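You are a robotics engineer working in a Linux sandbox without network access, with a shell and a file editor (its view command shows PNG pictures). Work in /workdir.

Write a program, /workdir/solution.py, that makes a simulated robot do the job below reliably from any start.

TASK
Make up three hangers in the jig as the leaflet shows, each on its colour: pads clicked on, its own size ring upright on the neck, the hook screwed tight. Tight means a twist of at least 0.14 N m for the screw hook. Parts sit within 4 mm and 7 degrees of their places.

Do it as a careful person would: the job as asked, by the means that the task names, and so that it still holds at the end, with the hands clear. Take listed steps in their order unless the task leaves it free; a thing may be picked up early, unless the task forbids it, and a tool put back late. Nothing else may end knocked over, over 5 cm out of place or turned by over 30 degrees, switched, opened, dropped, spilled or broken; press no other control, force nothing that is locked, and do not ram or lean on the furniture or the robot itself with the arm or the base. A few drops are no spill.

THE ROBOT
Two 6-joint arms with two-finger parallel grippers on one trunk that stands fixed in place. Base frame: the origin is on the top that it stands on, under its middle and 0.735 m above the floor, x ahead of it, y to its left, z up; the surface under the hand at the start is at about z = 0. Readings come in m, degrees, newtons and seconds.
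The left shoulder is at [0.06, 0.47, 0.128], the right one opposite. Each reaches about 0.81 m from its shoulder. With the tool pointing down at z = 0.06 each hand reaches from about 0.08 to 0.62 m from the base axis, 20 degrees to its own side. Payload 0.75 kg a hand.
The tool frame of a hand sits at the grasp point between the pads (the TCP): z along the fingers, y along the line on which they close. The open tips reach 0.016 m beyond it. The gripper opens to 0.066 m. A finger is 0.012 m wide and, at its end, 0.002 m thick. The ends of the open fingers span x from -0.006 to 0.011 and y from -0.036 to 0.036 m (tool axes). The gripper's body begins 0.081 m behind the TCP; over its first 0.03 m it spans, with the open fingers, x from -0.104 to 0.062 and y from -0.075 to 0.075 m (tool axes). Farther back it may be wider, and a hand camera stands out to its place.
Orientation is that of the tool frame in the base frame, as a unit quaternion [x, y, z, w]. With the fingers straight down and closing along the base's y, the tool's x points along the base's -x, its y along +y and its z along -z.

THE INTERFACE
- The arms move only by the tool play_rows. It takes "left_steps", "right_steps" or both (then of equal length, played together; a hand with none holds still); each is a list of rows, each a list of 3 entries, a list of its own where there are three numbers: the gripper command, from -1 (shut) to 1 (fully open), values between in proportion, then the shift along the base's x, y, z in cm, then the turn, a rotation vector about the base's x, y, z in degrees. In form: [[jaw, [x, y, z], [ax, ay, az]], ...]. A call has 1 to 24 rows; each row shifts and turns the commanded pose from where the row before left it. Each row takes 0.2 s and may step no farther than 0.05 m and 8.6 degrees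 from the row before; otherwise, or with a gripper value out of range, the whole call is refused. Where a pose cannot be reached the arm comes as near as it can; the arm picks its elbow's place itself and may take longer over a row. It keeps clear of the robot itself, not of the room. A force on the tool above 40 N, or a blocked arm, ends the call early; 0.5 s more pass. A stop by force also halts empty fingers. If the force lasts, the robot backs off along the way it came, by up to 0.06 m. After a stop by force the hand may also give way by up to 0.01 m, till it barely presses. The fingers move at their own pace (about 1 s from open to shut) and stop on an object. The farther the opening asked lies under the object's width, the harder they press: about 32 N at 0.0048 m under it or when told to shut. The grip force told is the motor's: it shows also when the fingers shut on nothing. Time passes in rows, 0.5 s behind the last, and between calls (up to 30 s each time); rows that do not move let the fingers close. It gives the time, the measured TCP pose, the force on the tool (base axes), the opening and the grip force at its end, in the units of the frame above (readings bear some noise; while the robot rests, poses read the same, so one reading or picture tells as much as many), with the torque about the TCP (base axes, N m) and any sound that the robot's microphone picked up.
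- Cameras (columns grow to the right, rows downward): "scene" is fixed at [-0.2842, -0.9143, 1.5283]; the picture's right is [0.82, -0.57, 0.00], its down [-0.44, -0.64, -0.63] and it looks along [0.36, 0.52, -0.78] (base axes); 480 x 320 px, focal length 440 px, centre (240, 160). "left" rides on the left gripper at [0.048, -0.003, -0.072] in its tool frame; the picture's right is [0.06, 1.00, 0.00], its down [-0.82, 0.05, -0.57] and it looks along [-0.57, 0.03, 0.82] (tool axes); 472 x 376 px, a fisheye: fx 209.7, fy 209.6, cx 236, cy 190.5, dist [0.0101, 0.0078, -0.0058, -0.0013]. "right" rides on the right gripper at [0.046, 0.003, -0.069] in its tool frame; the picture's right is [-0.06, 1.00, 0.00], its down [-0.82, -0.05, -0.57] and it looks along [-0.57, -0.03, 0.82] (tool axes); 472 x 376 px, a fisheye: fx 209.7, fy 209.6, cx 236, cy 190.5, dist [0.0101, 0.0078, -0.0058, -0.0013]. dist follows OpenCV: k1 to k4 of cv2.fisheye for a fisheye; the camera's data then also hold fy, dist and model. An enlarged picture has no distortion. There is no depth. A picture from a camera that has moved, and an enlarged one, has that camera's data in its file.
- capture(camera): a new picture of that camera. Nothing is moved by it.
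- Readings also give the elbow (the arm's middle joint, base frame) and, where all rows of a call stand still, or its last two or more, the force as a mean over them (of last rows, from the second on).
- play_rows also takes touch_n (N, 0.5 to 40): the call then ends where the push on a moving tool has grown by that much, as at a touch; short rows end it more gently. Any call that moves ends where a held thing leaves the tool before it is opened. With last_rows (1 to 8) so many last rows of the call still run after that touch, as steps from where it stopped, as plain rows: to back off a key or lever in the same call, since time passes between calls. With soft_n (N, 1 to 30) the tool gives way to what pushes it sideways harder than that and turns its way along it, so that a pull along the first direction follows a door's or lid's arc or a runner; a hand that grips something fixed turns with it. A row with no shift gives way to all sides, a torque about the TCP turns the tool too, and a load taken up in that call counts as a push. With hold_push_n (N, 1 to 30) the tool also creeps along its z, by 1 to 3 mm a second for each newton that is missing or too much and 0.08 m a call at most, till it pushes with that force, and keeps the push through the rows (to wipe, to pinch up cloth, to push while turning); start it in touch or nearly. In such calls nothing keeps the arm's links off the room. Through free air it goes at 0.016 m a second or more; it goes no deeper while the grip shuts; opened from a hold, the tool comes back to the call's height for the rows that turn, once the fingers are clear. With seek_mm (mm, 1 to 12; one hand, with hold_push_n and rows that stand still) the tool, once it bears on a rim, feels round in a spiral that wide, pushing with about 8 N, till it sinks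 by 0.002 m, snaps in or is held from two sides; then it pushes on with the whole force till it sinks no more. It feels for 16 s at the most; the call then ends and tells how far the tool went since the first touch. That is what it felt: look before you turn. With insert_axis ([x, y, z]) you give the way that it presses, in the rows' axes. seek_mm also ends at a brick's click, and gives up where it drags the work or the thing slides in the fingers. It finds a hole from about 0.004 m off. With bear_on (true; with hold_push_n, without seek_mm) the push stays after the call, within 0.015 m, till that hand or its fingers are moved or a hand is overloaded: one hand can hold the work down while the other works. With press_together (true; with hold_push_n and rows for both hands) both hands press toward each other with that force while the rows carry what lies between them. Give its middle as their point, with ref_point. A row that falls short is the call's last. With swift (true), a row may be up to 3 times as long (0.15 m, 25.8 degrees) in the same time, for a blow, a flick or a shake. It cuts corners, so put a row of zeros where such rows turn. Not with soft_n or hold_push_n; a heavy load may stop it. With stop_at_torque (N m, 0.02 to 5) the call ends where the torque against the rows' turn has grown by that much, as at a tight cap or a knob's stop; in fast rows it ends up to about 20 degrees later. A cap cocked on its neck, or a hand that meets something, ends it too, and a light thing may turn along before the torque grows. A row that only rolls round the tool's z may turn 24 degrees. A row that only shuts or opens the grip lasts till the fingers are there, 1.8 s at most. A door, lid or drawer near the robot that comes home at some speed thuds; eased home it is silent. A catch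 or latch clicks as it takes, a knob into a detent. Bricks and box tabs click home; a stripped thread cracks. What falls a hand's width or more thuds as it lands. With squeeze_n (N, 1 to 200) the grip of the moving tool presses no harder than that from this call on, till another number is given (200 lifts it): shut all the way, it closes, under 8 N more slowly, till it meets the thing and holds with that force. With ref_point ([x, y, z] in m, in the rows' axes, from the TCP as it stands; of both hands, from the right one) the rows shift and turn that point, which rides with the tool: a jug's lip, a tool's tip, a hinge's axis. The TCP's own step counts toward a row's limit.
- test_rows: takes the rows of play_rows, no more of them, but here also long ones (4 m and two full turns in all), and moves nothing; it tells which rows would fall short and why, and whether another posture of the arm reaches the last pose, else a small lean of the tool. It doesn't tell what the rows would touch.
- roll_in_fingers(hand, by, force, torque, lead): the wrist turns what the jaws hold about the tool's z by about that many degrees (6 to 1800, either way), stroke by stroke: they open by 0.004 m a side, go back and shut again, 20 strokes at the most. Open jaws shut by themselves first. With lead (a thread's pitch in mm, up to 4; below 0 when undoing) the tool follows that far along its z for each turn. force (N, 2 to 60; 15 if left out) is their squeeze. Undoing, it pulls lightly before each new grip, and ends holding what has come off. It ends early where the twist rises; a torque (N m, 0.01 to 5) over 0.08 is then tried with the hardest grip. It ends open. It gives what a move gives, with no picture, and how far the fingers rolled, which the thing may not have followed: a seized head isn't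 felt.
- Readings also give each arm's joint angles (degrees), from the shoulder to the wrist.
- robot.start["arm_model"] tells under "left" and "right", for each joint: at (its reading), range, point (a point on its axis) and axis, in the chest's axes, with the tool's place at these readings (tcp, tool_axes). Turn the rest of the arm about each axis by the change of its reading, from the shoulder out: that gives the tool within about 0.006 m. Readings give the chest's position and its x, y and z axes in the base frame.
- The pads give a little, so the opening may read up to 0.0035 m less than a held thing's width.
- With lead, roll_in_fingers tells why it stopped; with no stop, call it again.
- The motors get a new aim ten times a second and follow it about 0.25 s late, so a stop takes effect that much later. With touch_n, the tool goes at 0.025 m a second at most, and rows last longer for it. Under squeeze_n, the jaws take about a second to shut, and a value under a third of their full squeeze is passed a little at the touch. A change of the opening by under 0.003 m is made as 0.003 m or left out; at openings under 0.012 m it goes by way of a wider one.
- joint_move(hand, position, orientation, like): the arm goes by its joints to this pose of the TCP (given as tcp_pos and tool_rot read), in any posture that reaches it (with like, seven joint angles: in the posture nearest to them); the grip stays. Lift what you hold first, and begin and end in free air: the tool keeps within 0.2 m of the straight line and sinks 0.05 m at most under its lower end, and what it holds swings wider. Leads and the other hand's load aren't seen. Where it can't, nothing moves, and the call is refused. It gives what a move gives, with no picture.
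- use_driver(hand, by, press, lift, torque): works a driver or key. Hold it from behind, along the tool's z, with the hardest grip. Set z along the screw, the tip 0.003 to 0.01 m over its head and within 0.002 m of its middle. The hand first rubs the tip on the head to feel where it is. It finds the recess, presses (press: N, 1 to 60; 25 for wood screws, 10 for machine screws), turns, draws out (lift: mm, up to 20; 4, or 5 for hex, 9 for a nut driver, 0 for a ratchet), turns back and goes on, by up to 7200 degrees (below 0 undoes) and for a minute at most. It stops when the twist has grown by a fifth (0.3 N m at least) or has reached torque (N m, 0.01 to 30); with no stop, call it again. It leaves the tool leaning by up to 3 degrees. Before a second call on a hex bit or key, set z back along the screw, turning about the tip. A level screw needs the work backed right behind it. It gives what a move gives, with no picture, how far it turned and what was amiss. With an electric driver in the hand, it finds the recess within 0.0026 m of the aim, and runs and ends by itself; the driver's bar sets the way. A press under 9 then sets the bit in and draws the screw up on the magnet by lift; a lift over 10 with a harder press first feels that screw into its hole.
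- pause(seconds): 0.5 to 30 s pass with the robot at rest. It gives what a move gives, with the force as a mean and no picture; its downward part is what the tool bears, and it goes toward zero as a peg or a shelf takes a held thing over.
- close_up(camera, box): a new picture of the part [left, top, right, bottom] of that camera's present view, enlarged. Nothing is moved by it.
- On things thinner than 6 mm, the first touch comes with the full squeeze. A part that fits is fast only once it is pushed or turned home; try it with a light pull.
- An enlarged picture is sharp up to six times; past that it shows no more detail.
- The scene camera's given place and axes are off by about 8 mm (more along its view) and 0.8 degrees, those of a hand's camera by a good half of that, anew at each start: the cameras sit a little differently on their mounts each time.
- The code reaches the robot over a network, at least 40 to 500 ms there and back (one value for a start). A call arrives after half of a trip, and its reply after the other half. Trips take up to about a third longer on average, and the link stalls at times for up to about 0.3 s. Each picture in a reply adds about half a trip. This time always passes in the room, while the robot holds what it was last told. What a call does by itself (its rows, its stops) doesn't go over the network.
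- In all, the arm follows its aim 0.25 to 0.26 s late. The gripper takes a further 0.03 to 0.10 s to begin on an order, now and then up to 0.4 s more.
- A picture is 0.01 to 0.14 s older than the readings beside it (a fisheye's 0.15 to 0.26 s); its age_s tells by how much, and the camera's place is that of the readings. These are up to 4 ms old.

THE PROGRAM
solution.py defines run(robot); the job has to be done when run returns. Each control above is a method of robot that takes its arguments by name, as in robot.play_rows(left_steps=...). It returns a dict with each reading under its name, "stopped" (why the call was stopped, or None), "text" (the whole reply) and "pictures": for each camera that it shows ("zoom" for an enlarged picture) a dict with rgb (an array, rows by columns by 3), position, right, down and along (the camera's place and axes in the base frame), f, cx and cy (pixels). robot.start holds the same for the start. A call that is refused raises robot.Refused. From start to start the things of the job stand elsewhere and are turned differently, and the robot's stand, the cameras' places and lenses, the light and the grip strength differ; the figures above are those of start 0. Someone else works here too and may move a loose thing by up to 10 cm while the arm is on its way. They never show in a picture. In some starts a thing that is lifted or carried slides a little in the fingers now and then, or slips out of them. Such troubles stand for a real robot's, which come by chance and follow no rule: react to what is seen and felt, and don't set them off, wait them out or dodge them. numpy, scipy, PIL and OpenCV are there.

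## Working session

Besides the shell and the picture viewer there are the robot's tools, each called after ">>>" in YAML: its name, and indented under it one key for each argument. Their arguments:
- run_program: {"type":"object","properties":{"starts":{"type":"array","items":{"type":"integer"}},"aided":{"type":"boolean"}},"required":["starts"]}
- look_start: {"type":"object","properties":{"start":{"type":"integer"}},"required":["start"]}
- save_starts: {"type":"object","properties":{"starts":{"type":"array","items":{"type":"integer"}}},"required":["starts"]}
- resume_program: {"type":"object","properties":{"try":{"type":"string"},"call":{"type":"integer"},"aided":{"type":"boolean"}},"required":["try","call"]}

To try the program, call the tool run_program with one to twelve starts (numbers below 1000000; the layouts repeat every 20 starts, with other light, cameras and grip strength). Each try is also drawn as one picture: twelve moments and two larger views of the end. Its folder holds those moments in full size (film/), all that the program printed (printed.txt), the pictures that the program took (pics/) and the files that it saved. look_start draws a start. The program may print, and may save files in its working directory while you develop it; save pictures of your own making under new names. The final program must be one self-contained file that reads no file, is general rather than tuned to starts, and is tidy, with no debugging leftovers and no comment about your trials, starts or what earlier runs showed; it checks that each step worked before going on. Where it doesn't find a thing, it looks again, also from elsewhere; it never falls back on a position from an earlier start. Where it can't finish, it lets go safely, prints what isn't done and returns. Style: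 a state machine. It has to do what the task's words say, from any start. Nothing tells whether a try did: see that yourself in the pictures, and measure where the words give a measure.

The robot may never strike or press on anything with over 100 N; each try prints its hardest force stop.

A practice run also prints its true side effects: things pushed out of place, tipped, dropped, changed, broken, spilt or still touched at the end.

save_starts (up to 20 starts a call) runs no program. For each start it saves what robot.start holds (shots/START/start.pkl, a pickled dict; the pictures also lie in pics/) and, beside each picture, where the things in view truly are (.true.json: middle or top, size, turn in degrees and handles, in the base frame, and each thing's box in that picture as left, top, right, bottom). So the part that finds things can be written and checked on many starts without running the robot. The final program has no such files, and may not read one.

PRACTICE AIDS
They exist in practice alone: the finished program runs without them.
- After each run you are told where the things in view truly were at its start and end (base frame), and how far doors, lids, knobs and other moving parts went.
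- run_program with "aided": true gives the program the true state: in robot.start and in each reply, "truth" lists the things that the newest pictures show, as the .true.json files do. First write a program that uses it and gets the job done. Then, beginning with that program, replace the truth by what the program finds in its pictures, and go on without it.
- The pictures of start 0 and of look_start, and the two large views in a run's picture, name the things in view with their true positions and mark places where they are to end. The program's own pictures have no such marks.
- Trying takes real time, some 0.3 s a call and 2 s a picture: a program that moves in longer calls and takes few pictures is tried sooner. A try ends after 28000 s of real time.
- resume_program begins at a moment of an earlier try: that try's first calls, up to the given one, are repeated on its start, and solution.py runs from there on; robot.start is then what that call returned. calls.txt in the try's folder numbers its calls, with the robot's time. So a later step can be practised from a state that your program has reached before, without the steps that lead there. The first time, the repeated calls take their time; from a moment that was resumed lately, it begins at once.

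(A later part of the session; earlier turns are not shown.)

```bash
cd /workdir; ls; ls dev src runs; cat src/a_geometry.py
```

```text
dev
pics
runs
shots
solution.py
src
start0
view
dev:
__pycache__
an1.py
an2.py
bundle.py
cmdtrack.py
fing.pkl
grid.py
kin.pkl
kin0.py
lib.py
m1.py
mont.py
mounts.pkl
survey.pkl
t1.py
t2.py
t3.py
t4.py
t5.py
t6.py
t7.py
t8.py
tile.py
truth.py
vis.py

runs:
002_start1
003_start0
004_start0
005_start8
006_start8
007_start17
007_start3
007_start8
008_start0
008_start1
008_start15
008_start19
008_start7
008_start9

src:
a_geometry.py
b_vision.py
c_models.py
import math

import cv2
import numpy as np
from scipy.spatial import ConvexHull
from scipy.spatial.transform import Rotation

MM = 0.001
X, Y, Z = np.eye(3)


# ---------------------------------------------------------------------------------------------
# Rigid poses (4 x 4 matrices; metres and degrees)
# ---------------------------------------------------------------------------------------------

def turn(vector):
    """Rotation matrix of a rotation vector in degrees."""
    return cv2.Rodrigues(np.radians(np.asarray(vector, float)))[0]


def turn_of(matrix):
    return Rotation.from_matrix(matrix[:3, :3]).as_rotvec(degrees=True)


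def pose(place=(0, 0, 0), rotation=None):
    result = np.eye(4)
    result[:3, 3] = place
    if rotation is not None:
        result[:3, :3] = rotation
    return result


def spin(vector):
    return pose(rotation=turn(vector))


def inv(frame):
    return pose(-frame[:3, :3].T @ frame[:3, 3], frame[:3, :3].T)


def put(frame, points):
    return np.asarray(points, float) @ frame[:3, :3].T + frame[:3, 3]


def norm(vector):
    return float(np.linalg.norm(vector))


def unit(vectors):
    return vectors / np.maximum(np.linalg.norm(vectors, axis=-1, keepdims=True), 1e-12)


def angle(a, b):
    return math.degrees(math.atan2(norm(np.cross(a, b)), np.dot(a, b)))


def heading(vector):
    return math.degrees(math.atan2(vector[1], vector[0]))


def wrap(degrees, period=360):
    return (degrees + period / 2) % period - period / 2


def swing(a, b):
    """The least rotation that takes direction a to direction b."""
    return turn(unit(np.cross(a, b)) * angle(a, b))


def gap(a, b):
    """Distance and angle between two poses."""
    return norm(a[:3, 3] - b[:3, 3]), norm(turn_of(inv(a) @ b))


def blend(a, b, share):
    return pose(a[:3, 3] + share * (b[:3, 3] - a[:3, 3]),
                a[:3, :3] @ turn(share * turn_of(inv(a) @ b)))


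def about(point, rotation):
    """The motion that turns things about a point."""
    return pose(point - rotation @ point, rotation)


# ---------------------------------------------------------------------------------------------
# Shapes: edges to be matched in pictures, and convex lumps that hide things or are in the way
# ---------------------------------------------------------------------------------------------

ANY, BRIGHT, DARK, WOOD, RED, YELLOW, BLUE = range(7)


class Lump:
    def __init__(self, points):
        hull = ConvexHull(points)
        self.points = points[hull.vertices]
        self.planes = np.unique(hull.equations.round(7), axis=0)
        self.centre = (self.points.min(0) + self.points.max(0)) / 2
        self.radius = np.linalg.norm(self.points - self.centre, axis=1).max()

    def blocks(self, points, eye, grow):
        """Which of the points it hides from the eye."""
        ways = points - eye
        share = np.clip(ways @ (self.centre - eye) / (ways * ways).sum(1), 0, 1)
        miss = np.linalg.norm(eye + share[:, None] * ways - self.centre, axis=1)
        near = np.flatnonzero(miss < self.radius + 2 * abs(grow))
        hidden = np.zeros(len(points), bool)
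        if len(near):
            rate = ways[near] @ self.planes[:, :3].T
            rate[np.abs(rate) < 1e-12] = 1e-12
            cross = (grow - self.planes[:, 3] - self.planes[:, :3] @ eye) / rate
            enter = np.where(rate < 0, cross, 0).max(1)
            hidden[near] = enter < np.where(rate > 0, cross, 1).min(1).clip(max=1)
        return hidden

    def distance(self, points):
        """A lower bound of the points' distance from it, below zero inside."""
        return (points @ self.planes[:, :3].T + self.planes[:, 3]).max(1)


class Shape:
    """Sizes are given in mm and kept in m."""

    def __init__(self, spacing):
        self.spacing = spacing
        self.lumps = []
        self.samples = np.zeros((0, 15))

    def lump(self, points):
        self.lumps.append(Lump(np.reshape(points, (-1, 3)) * MM))

    def edges(self, starts, ends, faces_a, faces_b, colour, creased, spacing=None):
        """Samples edges that lie between faces of the given normals."""
        lengths = np.linalg.norm(ends - starts, axis=1)
        counts = np.ceil(lengths / (spacing or self.spacing) - 0.0123).astype(int)
        index = np.repeat(np.arange(len(counts)), counts)
        share = (np.arange(len(index)) - (counts.cumsum() - counts)[index] + 0.5) / counts[index]
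        points = starts[index] + share[:, None] * (ends - starts)[index]
        self.samples = np.vstack([self.samples, np.column_stack([
            points * MM, unit(ends - starts)[index], faces_a[index], faces_b[index],
            np.full(len(index), colour), np.broadcast_to(creased, len(counts))[index],
            (lengths[index] / counts[index]) * MM])])

    def mark(self, corners, colour, spacing=None):
        """The border of a flat patch that faces up, of that colour to the left of the way round."""
        starts = np.asarray(corners, float)
        ends = np.roll(starts, -1, 0)
        up = np.tile(Z, (len(starts), 1))
        self.edges(starts, ends, up, unit(np.cross(ends - starts, up)), colour, 2, spacing)

    def loft(self, loops, colour, crease=40, solid=True, spacing=None):
        """A closed surface through loops that have the same number of points."""
        loops = np.asarray(loops, float)
        closed = np.allclose(loops[0], loops[-1])
        ahead = np.roll(loops, -1, 1)
        faces = np.cross(ahead[1:] - loops[:-1], loops[1:] - ahead[:-1])
        caps = np.cross(loops, ahead).sum(1)
        volume = (faces * loops[:-1]).sum() + caps[-1] @ loops[-1, 0] - caps[0] @ loops[0, 0]
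        faces, caps = unit(faces) * np.sign(volume), unit(caps) * np.sign(volume)
        flat = np.ones((1, loops.shape[1], 1))
        below = np.concatenate([faces[-1:] if closed else -caps[0] * flat, faces])
        above = np.concatenate([faces, faces[:1] if closed else caps[-1] * flat])
        last = len(loops) - closed
        for group in ((loops[:last], ahead[:last], below[:last], above[:last]),
                      (loops[:-1], loops[1:], faces, np.roll(faces, 1, 1))):
            starts, ends, a, b = (part.reshape(-1, 3) for part in group)
            bend = (a * b).sum(1)
            keep = bend < 1 - 1e-6
            self.edges(starts[keep], ends[keep], a[keep], b[keep], colour,
                       bend[keep] < math.cos(math.radians(crease)), spacing)
        if solid:
            self.lump(loops)

    def box(self, low, high, colour, **options):
        self.loft([[(low[0], low[1], z), (high[0], low[1], z), (high[0], high[1], z),
                    (low[0], high[1], z)] for z in (low[2], high[2])], colour, **options)

    def lathe(self, profile, colour, centre=(0, 0, 0), sides=32, **options):
        """A body of revolution about z, from (radius, height) pairs."""
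        self.loft([circle(radius, height, sides) + centre for radius, height in profile],
                  colour, **options)

    def blocks(self, points, eye, grow):
        hidden = np.zeros(len(points), bool)
        for lump in self.lumps:
            hidden |= lump.blocks(points, eye, grow)
        return hidden


def circle(radius, height, sides):
    steps = np.arange(sides) * 2 * math.pi / sides
    return np.column_stack([radius * np.cos(steps), radius * np.sin(steps), np.full(sides, height)])
```

```bash
cd /workdir; cat src/b_vision.py; cat src/c_models.py
```

```text
from a_geometry import *  # DEV


# ---------------------------------------------------------------------------------------------
# Pictures, and the fitting of shapes to their edges
# ---------------------------------------------------------------------------------------------

class View:
    """A picture. Its frame has x to the right, y down and z along the line of sight."""

    def __init__(self, picture):
        self.rgb = np.asarray(picture["rgb"])
        self.frame = pose(picture["position"], Rotation.from_matrix(np.column_stack(
            [picture["right"], picture["down"], picture["along"]])).as_matrix())
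        self.focal = np.array([picture["f"], picture.get("fy", picture["f"])])
        self.middle = np.array([picture["cx"], picture["cy"]]) - 0.5
        self.dist = np.asarray(picture["dist"]) if picture.get("model") == "fisheye" else None
        self.height, self.width = self.rgb.shape[:2]
        self.screens = []

    def bend(self, theta):
        return theta * (1 + sum(k * theta ** (2 * n + 2) for n, k in enumerate(self.dist)))

    def project(self, local):
        """Pixels of points that are given in the camera's frame."""
        if self.dist is None:
            scale = 1 / np.maximum(local[..., 2], 1e-4)
        else:
            radius = np.maximum(np.hypot(local[..., 0], local[..., 1]), 1e-9)
            scale = self.bend(np.minimum(np.arctan2(radius, local[..., 2]), 1.4)) / radius
        return local[..., :2] * scale[..., None] * self.focal + self.middle

    def pixels(self, points):
        return self.project(put(inv(self.frame), points))

    def rays(self, pixels):
        """Directions in the base frame."""
        flat = (np.asarray(pixels, float) - self.middle) / self.focal
        depth = np.ones(flat.shape[:-1])
        if self.dist is not None:
            radius = np.maximum(np.linalg.norm(flat, axis=-1), 1e-9)
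            theta = radius.copy()
            for _ in range(4):
                theta = np.minimum(theta + radius - self.bend(theta), 1.45)
            depth = radius / np.tan(theta)
        return unit(np.concatenate([flat, depth[..., None]], -1)) @ self.frame[:3, :3].T

    def on_level(self, pixels, height):
        rays = self.rays(pixels)
        eye = self.frame[:3, 3]
        return eye + rays * ((height - eye[2]) / np.minimum(rays[..., 2:], -0.05))

    def shows(self, pixels, border=3):
        inside = ((pixels > border) & (pixels < [self.width - 1 - border, self.height - 1 - border]))
        inside = inside.all(-1)
        if self.dist is not None:
            offset = pixels - self.middle
            inside &= (np.linalg.norm(offset, axis=-1) < 226 - border) & (offset[..., 1] < 135)
        return inside

    def screened(self, points):
        """Which points (base frame) lie behind what rides with the camera."""
        hidden = np.zeros(len(points), bool)
        for shape, place, grow in self.screens:
            back = inv(self.frame @ place)
            hidden |= shape.blocks(put(back, points), put(back, self.frame[:3, 3]), grow)
        return hidden

    def colours(self, pixels):
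        pixels = pixels.astype(np.float32)
        return cv2.remap(self.rgb.astype(np.float32), pixels[..., 0], pixels[..., 1],
                         cv2.INTER_LINEAR, borderMode=cv2.BORDER_REPLICATE)


def tint(rgb, colour):
    """A measure that is higher on a thing of that colour than round it."""
    r, g, b = rgb[..., 0], rgb[..., 1], rgb[..., 2]
    total = r + g + b + 30
    if colour in (BRIGHT, DARK):
        return np.log(total) * (0.35 if colour == BRIGHT else -0.35)
    if colour == WOOD:
        return (r - b) / total + 0.15 * np.log(total)
    if colour == YELLOW:
        return 1.5 * (g - b) / total + 0.05 * np.log(total)
    return (r - g) / total if colour == RED else (b - r) / total


class Outline:
    """The edges of a placed shape that a view should show."""

    def __init__(self, view, shape, place, others=(), pitch=5.0, only=None):
        self.view = view
        samples = shape.samples if only is None else shape.samples[only(shape.samples[:, :3])]
        eye = put(inv(place), view.frame[:3, 3])
        sight = unit(eye - samples[:, :3])
        face_a, face_b = (samples[:, 6:9] * sight).sum(1), (samples[:, 9:12] * sight).sum(1)
        creased = samples[:, 13]
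        rim = ((face_a > 0) != (face_b > 0)) & (creased < 2)
        keep = rim | ((creased == 1) & (np.minimum(face_a, face_b) > 0.08))
        keep |= (creased == 2) & (face_a > 0.15)
        samples, rim = samples[keep], rim[keep] | (creased[keep] == 2)
        points = put(place, samples[:, :3])
        pixels = view.pixels(points)
        along = view.pixels(points + samples[:, 3:6] @ place[:3, :3].T * 1e-5) - pixels
        length = np.linalg.norm(along, axis=1) * 1e5 * samples[:, 14]
        keep = np.flatnonzero(view.shows(pixels) & ((points - view.frame[:3, 3]) @ view.frame[:3, 2] > 0.01))
        keep = keep[np.diff(np.floor(np.cumsum(np.minimum(length[keep] / pitch, 1)) + 0.5), prepend=0) > 0]
        keep = keep[~view.screened(points[keep])]
        for other, where in ((shape, place), *others):
            back = inv(where)
            keep = keep[~other.blocks(put(back, points[keep]), put(back, view.frame[:3, 3]), -0.25 * MM)]
        samples = samples[keep]
        self.local, self.pixels, self.along = samples[:, :3], pixels[keep], unit(along[keep])
        outward = (samples[:, 6:9] * (samples[:, 13:14] < 2) + samples[:, 9:12]) @ place[:3, :3].T
        across = self.along[:, ::-1] * [1, -1]
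        sense = ((view.pixels(points[keep] + outward * 1e-5) - self.pixels) * across).sum(1)
        self.across = across * np.where(sense < 0, -1, 1)[:, None]
        self.colour = np.where(rim[keep], samples[:, 12], ANY)

    def find(self, reach):
        """Notes the three best edges across each sample: their offsets and strengths."""
        stride = max(1.0, reach / 14)
        steps = np.arange(-math.ceil(reach / stride) - 4, math.ceil(reach / stride) + 5) * stride
        self.offsets = self.strengths = np.zeros((0, 3))
        if not len(self.pixels):
            return
        line = self.pixels[:, None] + steps[:, None] * self.across[:, None]
        taps = np.array([-1.5, 0, 1.5]) * stride
        rgb = self.view.colours(np.concatenate([line + t * self.along[:, None] for t in taps]))
        rgb = rgb.reshape(3, len(line), -1, 3).mean(0)
        inner, outer = (rgb[:, :-4] + rgb[:, 1:-3]) / 2, (rgb[:, 3:-1] + rgb[:, 4:]) / 2
        step = 0.35 * np.linalg.norm(np.log((inner + 10) / (outer + 10)), axis=2) / math.sqrt(3)
        for colour in np.unique(self.colour[self.colour != ANY]):
            rows = self.colour == colour
            step[rows] = tint(inner[rows], colour) - tint(outer[rows], colour)
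        middle = step[:, 1:-1]
        peaks = np.where((middle >= step[:, :-2]) & (middle > step[:, 2:]), middle, 0)
        peaks *= self.view.shows(line[:, 3:-3], 1)
        best = np.argsort(-peaks, 1)[:, :3]
        rows = np.arange(len(line))[:, None]
        window = rgb[rows[..., None], best[..., None] + np.arange(7)]
        first, last = window[:, :, :2].mean(2), window[:, :, -2:].mean(2)
        change = (first - last)[:, :, None]
        share = ((window - last[:, :, None]) * change).sum(3) / ((change * change).sum(3) + 1e-6)
        shift = np.clip(share[:, :, 1:-1].clip(-0.1, 1.1).sum(2) - 2.5, -1.5, 1.5)
        self.offsets = steps[best + 3] + shift * stride
        self.strengths = np.clip((peaks[rows, best] - 0.015) / 0.07, 0, 1)


class Fit:
    """Moves a pivot, and the shapes that ride on it, till their edges lie on those in the views.

    spread holds the doubt of the first guess, along (m) and about (degrees) the pivot's axes.
    reaches are the widths of the search in pixels, one for each round.
    """

    def __init__(self, views, parts, pivot, spread, reaches, others=(), only=None, pitch=5.0):
        sigma = np.concatenate([spread[:3], np.radians(spread[3:])])
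        self.pivot = pivot
        for reach in reaches:
            placed = [(shape, self.pivot @ place) for shape, place in parts]
            self.outlines = []
            for view in views:
                for n, (shape, place) in enumerate(placed):
                    rest = [*placed[:n], *placed[n + 1:], *others]
                    outline = Outline(view, shape, place, rest, pitch, only)
                    outline.find(reach)
                    outline.riding = put(parts[n][1], outline.local)
                    self.outlines.append(outline)
            self.count = sum(len(outline.pixels) for outline in self.outlines)
            self.share, self.doubt = 0.0, np.diag(sigma ** 2)
            if self.count < 8:
                break
            self.settle(pivot, sigma, reach)
        self.motion = self.pivot @ inv(pivot)
        self.error = math.sqrt(np.trace(self.doubt[:3, :3]))

    def shifts(self, pivot):
        return np.concatenate([((o.view.pixels(put(pivot, o.riding)) - o.pixels) * o.across).sum(1)
                               for o in self.outlines])

    def settle(self, start, sigma, reach):
        offsets = np.concatenate([outline.offsets for outline in self.outlines])
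        strengths = np.concatenate([outline.strengths for outline in self.outlines])
        origin = self.pivot
        nudges = [pose(v[:3], turn(np.degrees(v[3:]))) for v in np.eye(6) * 1e-5]
        slope = np.column_stack([self.shifts(origin @ nudge) for nudge in nudges]) * 1e5
        moved = inv(start) @ origin
        before = np.concatenate([moved[:3, 3], np.radians(turn_of(moved))])
        change = np.zeros(6)
        for width in np.geomspace(max(reach / 2, 1), max(reach / 10, 0.6), 10):
            miss = offsets - (slope @ change)[:, None]
            weight = strengths * np.exp(-0.5 * (miss / width) ** 2)
            weight /= weight.sum(1, keepdims=True) + 0.1
            scale = 1 / (4 * width ** 2)
            normal = scale * (slope.T * weight.sum(1)) @ slope + np.diag(sigma ** -2.0)
            pull = scale * slope.T @ (weight * miss).sum(1) - (before + change) / sigma ** 2
            change += np.linalg.solve(normal, pull)
        self.pivot = origin @ pose(change[:3], turn(np.degrees(change[3:])))
        self.doubt = np.linalg.inv(normal)
        self.matched = (strengths * (np.abs(miss) < max(1.5, reach / 5))).max(1)
        self.share = float(np.mean(self.matched > 0.25))
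from b_vision import *  # DEV

BOARD_TOP = 11.0
PLATE_TOP = 29.0
PITCH = 80.0
PATCHES = {YELLOW: -1, RED: 0, BLUE: 1}


def make_bench(plate_top=PLATE_TOP, pitch=PITCH, px=20., py=45., rim=4., r_in=6.5, r_out=14.5, r_y0=105.5,
               r_y1=140.5, r_top=43., r_ch=3., r_cz=4., s_y1=150.5, jx=110., jy=155., bx=165., by=420., sx=115., sy=283., sp=70., s_r=7.5, s_top=25.):
    bench = Shape(4)
    bench.box((-jx, -jy, BOARD_TOP), (jx, jy, plate_top), WOOD)
    for colour, k in PATCHES.items():
        x = k * pitch
        bench.mark([(x - px, -py, plate_top), (x + px, -py, plate_top), (x + px, py, plate_top),
                    (x - px, py, plate_top)], colour, 2)
        for end in (-1, 1):
            for side in (-1, 1):
                section = [(r_in, plate_top), (r_out, plate_top), (r_out, r_top), (r_in + r_ch, r_top), (r_in, r_top - r_cz)]
                bench.loft([[(x + side * a, end * y, z) for a, z in section] for y in (r_y0, r_y1)], ANY, 30, spacing=2)
            section = [(r_y1, plate_top), (s_y1, plate_top), (s_y1, r_top), (r_y1 + r_ch, r_top), (r_y1, r_top - r_cz)]
            bench.loft([[(x + a, end * y, z) for y, z in section] for a in (-r_out, r_out)], ANY, 30, spacing=2)
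    a, b = bx - rim, by - rim
    bench.mark([(-a, -b, BOARD_TOP), (-a, b, BOARD_TOP), (a, b, BOARD_TOP), (a, -b, BOARD_TOP)], WOOD)
    return bench


def make_finger(side):
    finger = Shape(0.7)
    tip = [(-1.5, -0.07, 16), (8.53, -0.07, 16), (8.53, 1.52, 16), (-1.5, 1.52, 16)]
    root = [(-18.1, 4.59, -30), (17.39, 4.59, -30), (17.39, 22.59, -30), (-18.1, 17.6, -30)]
    finger.loft(np.array([tip, root]) * [1, side, 1], DARK, crease=179)
    finger.lump(np.array(root + [(x, y, -58) for x in (-29, 23) for y in (7, 28)]) * [1, side, 1])
    finger.lump([(x, side * y, z) for x, z in ((-29, -50), (20, -42), (29, -45), (33, -56), (22, -81),
                                              (-24, -81)) for y in (6, 30)])
    return finger


FINGERS = {side: make_finger(side) for side in (-1, 1)}


def fingers_at(opening):
    return [(FINGERS[side], pose((0, side * opening / 2, 0))) for side in (-1, 1)]
```

```bash
cd /workdir; cat dev/lib.py; cat dev/vis.py; cat dev/bundle.py; cat dev/t7.py; cat solution.py
```

```text
"""Development helpers: logging robot wrapper and simple motion."""
import pickle, os, math, time
import numpy as np
from scipy.spatial.transform import Rotation as Rot
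DOWN=np.array([[-1.,0,0],[0,1,0],[0,0,-1]])
def Rz(d): return Rot.from_euler('z',d,degrees=True).as_matrix()
def Ry(d): return Rot.from_euler('y',d,degrees=True).as_matrix()
def Rx(d): return Rot.from_euler('x',d,degrees=True).as_matrix()
def rv(R): return Rot.from_matrix(R).as_rotvec(degrees=True)
def ex(v): return Rot.from_rotvec(v,degrees=True).as_matrix()
def tool(yaw=0,pitch=0,roll=0):
    """pitch>0 leans the fingers away from the camera side (forward at yaw 0)."""
    return Rz(yaw)@Ry(-pitch)@Rx(roll)@DOWN
class Log:
    def __init__(s,robot):
        s.robot=robot; s.start=robot.start; s.Refused=robot.Refused; s.n=0; s.last=dict(robot.start)
        s.f=open('log.pkl','wb'); s.tag=''
        pickle.dump(('start',{},robot.start,'',time.time()),s.f)
    def __getattr__(s,name):
        def call(**kw):
            r=getattr(s.robot,name)(**kw); s.n+=1
            if 'time' in r: s.last=r
            pickle.dump((name,kw,r,s.tag,time.time()),s.f); s.f.flush()
            return r
        return call
def readlog(run):
    import glob
    p=glob.glob(f'/workdir/runs/{run:03d}_*/log.pkl')[0] if isinstance(run,int) else f'/workdir/runs/{run[0]:03d}_start{run[1]}/log.pkl' if isinstance(run,tuple) else run
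    out=[]
    with open(p,'rb') as f:
        while True:
            try: out.append(pickle.load(f))
            except (EOFError,pickle.UnpicklingError): break
    return out
class Arm:
    def __init__(s,rb,side):
        s.rb=rb; s.side=side; s.p,s.R=s.meas(); s.jaw=1.0
    def meas(s):
        r=s.rb.last
        return np.array(r[s.side+'_tcp_pos']),Rot.from_quat(r[s.side+'_tool_rot']).as_matrix()
    def get(s,k): return s.rb.last[s.side+'_'+k]
    def go(s,p=None,R=None,jaw=None,step=0.035,astep=7.,still=0,**kw):
        p=s.p if p is None else np.array(p,float); R=s.R if R is None else R
        if jaw is not None: s.jaw=jaw
        d=p-s.p; a=rv(R@s.R.T)
        n=max(1,int(math.ceil(max(np.linalg.norm(d)/step,np.linalg.norm(a)/astep))))
        rows=[[s.jaw,list(map(float,d*100/n)),list(map(float,a/n))]]*n+[[s.jaw,[0,0,0],[0,0,0]]]*still
        for i in range(0,len(rows),24):
            r=s.rb.play_rows(**{s.side+'_steps':rows[i:i+24]},**kw)
            if r['stopped']: break
        s.p,s.R=p,R
        if r['stopped']:
            print('stopped',s.rb.n,r['stopped']); s.p,s.R=s.meas()
        return r
    def err(s):
        p,R=s.meas(); return np.round((p-s.p)*1000,1),np.round(rv(R@s.R.T),1)
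    def cap(s): return s.rb.capture(camera=s.side)['pictures'][s.side]
    def zoom(s,box): return s.rb.close_up(camera=s.side,box=[int(b) for b in box])['pictures']['zoom']
def project(pic,P):
    P=np.atleast_2d(P)-pic['position']
    c=np.stack([P@pic['right'],P@pic['down'],P@pic['along']],1)
    if pic.get('model')=='fisheye':
        r=np.hypot(c[:,0],c[:,1]); t=np.arctan2(r,c[:,2]); k=pic['dist']
        td=t*(1+k[0]*t**2+k[1]*t**4+k[2]*t**6+k[3]*t**8)
        return np.stack([pic['cx']+pic['f']*td*c[:,0]/r,pic['cy']+pic['fy']*td*c[:,1]/r],1)
    return np.stack([pic['cx']+pic['f']*c[:,0]/c[:,2],pic['cy']+pic['f']*c[:,1]/c[:,2]],1)
UP=np.hypot(0.05955,0.3); BEND=math.degrees(math.atan2(0.05955,0.3))
LO=np.array([-175,-104,2,-175,-105,-175.]); HI=np.array([175,70,178,175,126,175.])
def sgn(side): return 1. if side=='right' else -1.
def shoulder(side): return np.array([0.06,-0.47*sgn(side),0.128])
def joints(side,r):
    q=np.delete(np.array(r[side+'_joint angles'],float),2); q[[0,3,5]]*=sgn(side); return q
def fk(side,q):
    A=Rz(q[0]); B=A@Ry(q[1]); C=B@Ry(q[2]); R=C@Rz(q[3])@Ry(q[4])@Rz(q[5])
    return shoulder(side)+B@[0.05955,0,0.3]+C@[0,0,0.3]+R@[0,0,0.1997],R
def ik(side,p,R,like=None):
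    w=p-R[:,2]*0.1997-shoulder(side); r=np.hypot(w[0],w[1]); d=np.linalg.norm(w)
    c=(d*d-UP*UP-0.09)/(2*UP*0.3)
    if abs(c)>1: return None
    e=math.acos(c); q1=math.degrees(math.atan2(w[1],w[0]))
    q2=math.degrees(math.atan2(r,w[2])-math.atan2(0.3*math.sin(e),UP+0.3*c))-BEND; q3=math.degrees(e)+BEND
    M=(Rz(q1)@Ry(q2+q3)).T@R
    q5=math.degrees(math.acos(np.clip(M[2,2],-1,1)))
    return np.array([q1,q2,q3,math.degrees(math.atan2(M[1,2],M[0,2])),q5,math.degrees(math.atan2(M[2,1],-M[2,0]))])
def qrows(A,qs):
    rows=[]
    for q in qs:
        p,R=fk(A.side,q); rows.append([A.jaw,list(map(float,(p-A.p)*100)),list(map(float,rv(R@A.R.T)))]); A.p,A.R=p,R
    return rows
def qplay(A,qs,**kw):
    rows=qrows(A,qs)
    for i in range(0,len(rows),24):
        r=A.rb.play_rows(**{A.side+'_steps':rows[i:i+24]},**kw)
        if r['stopped'] or 'out of reach' in r['text']: print('PROBLEM',A.rb.n,r['stopped'],[k for k in r if 'reach' in k])
    return r
def qgo(A,q,still=3,**kw):
    q0=ik(A.side,A.p,A.R); n=max(1,int(np.ceil(np.abs(q-q0).max()/5)))
    while True:
        qs=[q0+(q-q0)*k/n for k in range(n+1)]; T=[fk(A.side,x) for x in qs]
        if all(np.linalg.norm(a[0]-b[0])<0.04 and np.linalg.norm(rv(a[1]@b[1].T))<8 for a,b in zip(T,T[1:])): break
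        n+=1
    return qplay(A,qs[1:]+[q]*still,**kw)
import sys,json,glob,pickle; sys.path.insert(0,'/workdir/src')
from c_models import *
from tile import tile
from lib import readlog,joints
np.set_printoptions(suppress=True,linewidth=200,precision=2)
def loadpic(f):
    p={k:np.array(v) if isinstance(v,list) else v for k,v in json.load(open(f[:-4]+'.json')).items()}
    p['rgb']=cv2.imread(f)[...,::-1].copy(); return p
COL={ANY:(255,255,255),BRIGHT:(0,255,0),DARK:(255,0,255),WOOD:(255,255,0),RED:(255,255,0),YELLOW:(255,0,0),BLUE:(0,255,255)}
def draw(view,items,s=2,gain=1.,pitch=3,text=None,others=()):
    im=cv2.resize(np.clip(view.rgb[...,::-1]*float(gain),0,255).astype(np.uint8),None,fx=s,fy=s,interpolation=cv2.INTER_CUBIC)
    for n,(sh,pl) in enumerate(items):
        o=Outline(view,sh,pl,list(items[:n])+list(items[n+1:])+list(others),pitch)
        for p,c in zip(o.pixels,o.colour):
            cv2.circle(im,tuple(np.round(((p+0.5)*s-0.5)*16).astype(int)),8,COL[int(c)],-1,cv2.LINE_AA,4)
    if text: cv2.putText(im,text,(4,16),0,0.55,(0,255,0),1)
    return im
def logviews(run):
    """(index, side, View, last reading) for every picture of a logged run"""
    l=readlog(run); last=l[0][2]; out=[]
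    for i,(name,kw,r,tag,_) in enumerate(l):
        if 'time' in r: last=r
        for c,p in r.get('pictures',{}).items():
            side=kw.get('camera',c)
            v=View(p); v.side=side; v.reading=last; v.index=i; v.zoom=c=='zoom'; v.tag=tag; v.truth=r.get('truth')
            out.append(v)
    return out
def tcp(r,side): return pose(r[side+'_tcp_pos'],Rotation.from_quat(r[side+'_tool_rot']).as_matrix())
from vis import *
from scipy.spatial import cKDTree
import scipy.sparse as sp
def nudge(d): return pose(np.array(d[:3])*MM,turn(d[3:6]))
def bundle(make,params,sig,groups,reaches,pitch=4,verbose=True):
    """make(**params)->dict of shapes. groups: list of dict(x,sigma,obs=fn(x)->[(view,frame,key,place,others)])"""
    names=list(sig); p0=np.array([params[n] for n in names],float); p=p0.copy(); ps=np.array([sig[n] for n in names])
    for g in groups: g.setdefault('x0',g['x'].copy())
    for reach in reaches:
        mk=lambda p:make(**{**params,**dict(zip(names,p))})
        S=mk(p); dS=[mk(p+1e-4*e) for e in np.eye(len(p))]
        trees={k:cKDTree(s.samples[:,:3]) for k,s in S.items()}
        A=[];B=[];O=[];W=[]
        for g in groups:
            obs=g['obs'](g['x']); dobs=[g['obs'](g['x']+1e-4*e) for e in np.eye(len(g['x']))]
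            a=[];b=[];n=0
            for i,(v,fr,key,pl,oth) in enumerate(obs):
                v.frame=fr
                o=Outline(v,S[key],pl,[(S[k],q) for k,q in oth],pitch,g.get('only')); o.find(reach*getattr(v,'rs',1))
                if not len(o.pixels): continue
                idx=trees[key].query(o.local)[1]
                sh=lambda fr,pl,loc:((v.project(put(inv(fr)@pl,loc))-o.pixels)*o.across).sum(1)*1e4
                a.append(np.column_stack([sh(fr,pl,d[key].samples[idx,:3]) if len(d[key].samples)==len(S[key].samples) else np.zeros(len(idx)) for d in dS]) if names else np.zeros((len(idx),0)))
                b.append(np.column_stack([sh(d[i][1],d[i][3],o.local) for d in dobs]))
                O.append(o.offsets); W.append(o.strengths); n+=len(idx)
            A+=a; B.append(np.vstack(b) if b else np.zeros((0,len(g['x'])))); g['n']=n
        J=sp.hstack([sp.csr_matrix(np.vstack(A)),sp.block_diag(B)]).tocsr(); O=np.vstack(O); W=np.vstack(W)
        s=np.concatenate([ps]+[g['sigma'] for g in groups]); before=np.concatenate([p-p0]+[g['x']-g['x0'] for g in groups]); ch=np.zeros(len(s))
        for width in np.geomspace(max(reach/2,1),max(reach/10,0.6),8):
            miss=O-(J@ch)[:,None]; w=W*np.exp(-0.5*(miss/width)**2); w/=w.sum(1,keepdims=True)+0.1
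            sc=1/(4*width**2); N=sc*(J.T@sp.diags(w.sum(1))@J).toarray()+np.diag(s**-2.)
            ch+=np.linalg.solve(N,sc*J.T@(w*miss).sum(1)-(before+ch)/s**2)
        p+=ch[:len(p)]; k=len(p); r=0; m=(W*(np.abs(miss)<1.5)).max(1)>0.25
        for g in groups:
            g['x']=g['x']+ch[k:k+len(g['x'])]; k+=len(g['x']); g['share']=m[r:r+g['n']].mean() if g['n'] else 0; r+=g['n']
        if verbose: print('reach',reach,'n',len(O),'share %.2f'%m.mean(),'rms %.2f'%np.sqrt((w*miss**2).sum()/w.sum()))
    sd=np.sqrt(np.diag(np.linalg.inv(N)))
    if verbose: print(', '.join(f'{n}={a:.2f}({b:.2f})' for n,a,b in zip(names,p,sd)))
    return {**params,**dict(zip(names,p))}
from bundle import *
import lib, inspect
allv=pickle.load(open('survey.pkl','rb')); mounts=pickle.load(open('mounts.pkl','rb'))
P={k:p.default for k,p in inspect.signature(make_bench).parameters.items()}
P.update(plate_top=31,r_out=14.8,r_y0=105,r_y1=141,s_y1=151,jx=109.5,jy=154.6,by=420.2,rim=5)
B=make_bench(**P); J=pose((0.37,0.09,0))
# zoom pictures of run 4
zs=[]
for v in logviews(4):
    if v.side!='left': continue
    T=tcp(v.reading,'left'); m=mounts[(0,'left')]; v.J=J
    v.screens=[(f,inv(m)@p,1.5*MM) for f,p in fingers_at(0.066)]
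    if not v.zoom:
        v.frame=T@m; f=Fit([v],[(B,inv(T)@J)],T,np.array([.008]*3+[4]*3),[30,20,10,4,3]); fr=v.frame=inv(f.motion)@v.frame
    elif v.index in (4,7,8,11,16,18):
        v.frame=fr; v.rs=2; zs.append(v)
groups=[dict(x=np.zeros(6),sigma=np.array([1,1,1,.5,.5,.5]),obs=lambda x,v=v,fr=v.frame:[(v,fr@nudge(x),'b',v.J,[])]) for v in zs+allv[::12]]
sig={k:2 for k in P if k not in('pitch','sx','sy','sp','s_r','s_top','rim','plate_top')}
P=bundle(lambda **k:{'b':make_bench(**k)},P,sig,groups,[4,3,3,2,2])
B=make_bench(**P)
ims=[]
for g in groups[1:5]:
    v,fr,*_=g['obs'](g['x'])[0]; v.frame=fr; ims.append(draw(v,[(B,J)],1,1.3))
tile(ims,'/workdir/view/t.png',4)
out=[]
for v in allv:
    v.frame=v.true@v.mount
    f=Fit([v],[(B,inv(v.true)@v.J)],v.true,np.array([.008]*3+[4]*3),[4,3,2],pitch=3)
    out.append(dict(start=v.start,side=v.side,true=inv(f.motion)@v.true,read=v.read,q=joints(v.side,v.reading),doubt=np.sqrt(np.diag(f.doubt)),index=v.index,share=f.share))
pickle.dump(out,open('kin.pkl','wb'))
print(np.median([o['doubt'] for o in out],0)*[1e3,1e3,1e3,57,57,57])
import sys; sys.path.insert(0,'/workdir/dev')
from lib import *
def ok(q): return q is not None and (q>LO+5).all() and (q<HI-5).all() and q[2]>25 and abs(q[4])>15 and abs(q[3])<100
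def run(robot):
    rb=Log(robot); L=Arm(rb,'left'); R=Arm(rb,'right')
    rng=np.random.default_rng(int(abs(robot.start['left_tcp_pos'][0])*1e4))
    park={A:ik(A.side,np.array([0.30,-0.36*sgn(A.side),0.25]),tool()) for A in (L,R)}
    qgo(R,park[R])
    for A,ys in ((L,(-0.02,0.3)),(R,(-0.3,0.05))):
        rb.tag='survey'
        for k in range(36):
            while True:
                p=np.array([rng.uniform(0.25,0.42),rng.uniform(*ys),rng.uniform(0.16,0.26)])
                Rm=Rz(rng.uniform(-180,180))@Ry(rng.uniform(0,40))@Rz(rng.uniform(-180,180))@DOWN
                q=ik(A.side,p,Rm); look=Rm@[-0.57,0,0.82]
                hit=p+look*p[2]/max(-look[2],0.1)
                if ok(q) and 0.2<hit[0]<0.55 and abs(hit[1]-0.04)<0.25 and (p+Rm@[-0.1,0,-0.1])[0]<0.5: break
            qgo(A,q,still=3); A.cap()
        qgo(A,park[A])
        rb.tag='fingers'
        qgo(A,ik(A.side,np.array([0.40,-0.36*sgn(A.side),0.30]),tool(0,45)))
        for j in (1,0.3,-0.4,-0.85):
            A.go(jaw=j,still=5); A.cap(); A.zoom([146,100,326,280])
        A.jaw=1; qgo(A,park[A])
    rb.tag='gripper'
    for yaw in (0,90):
        qgo(L,ik('left',np.array([0.33,0.12,0.22]),tool(yaw,0)))
        qgo(R,ik('right',np.array([0.33,-0.10,0.20]),tool(90,50))); R.cap()
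        R.go([0.33,-0.05,0.18],tool(90,40),still=3); R.cap(); R.zoom([176,130,296,250])
```

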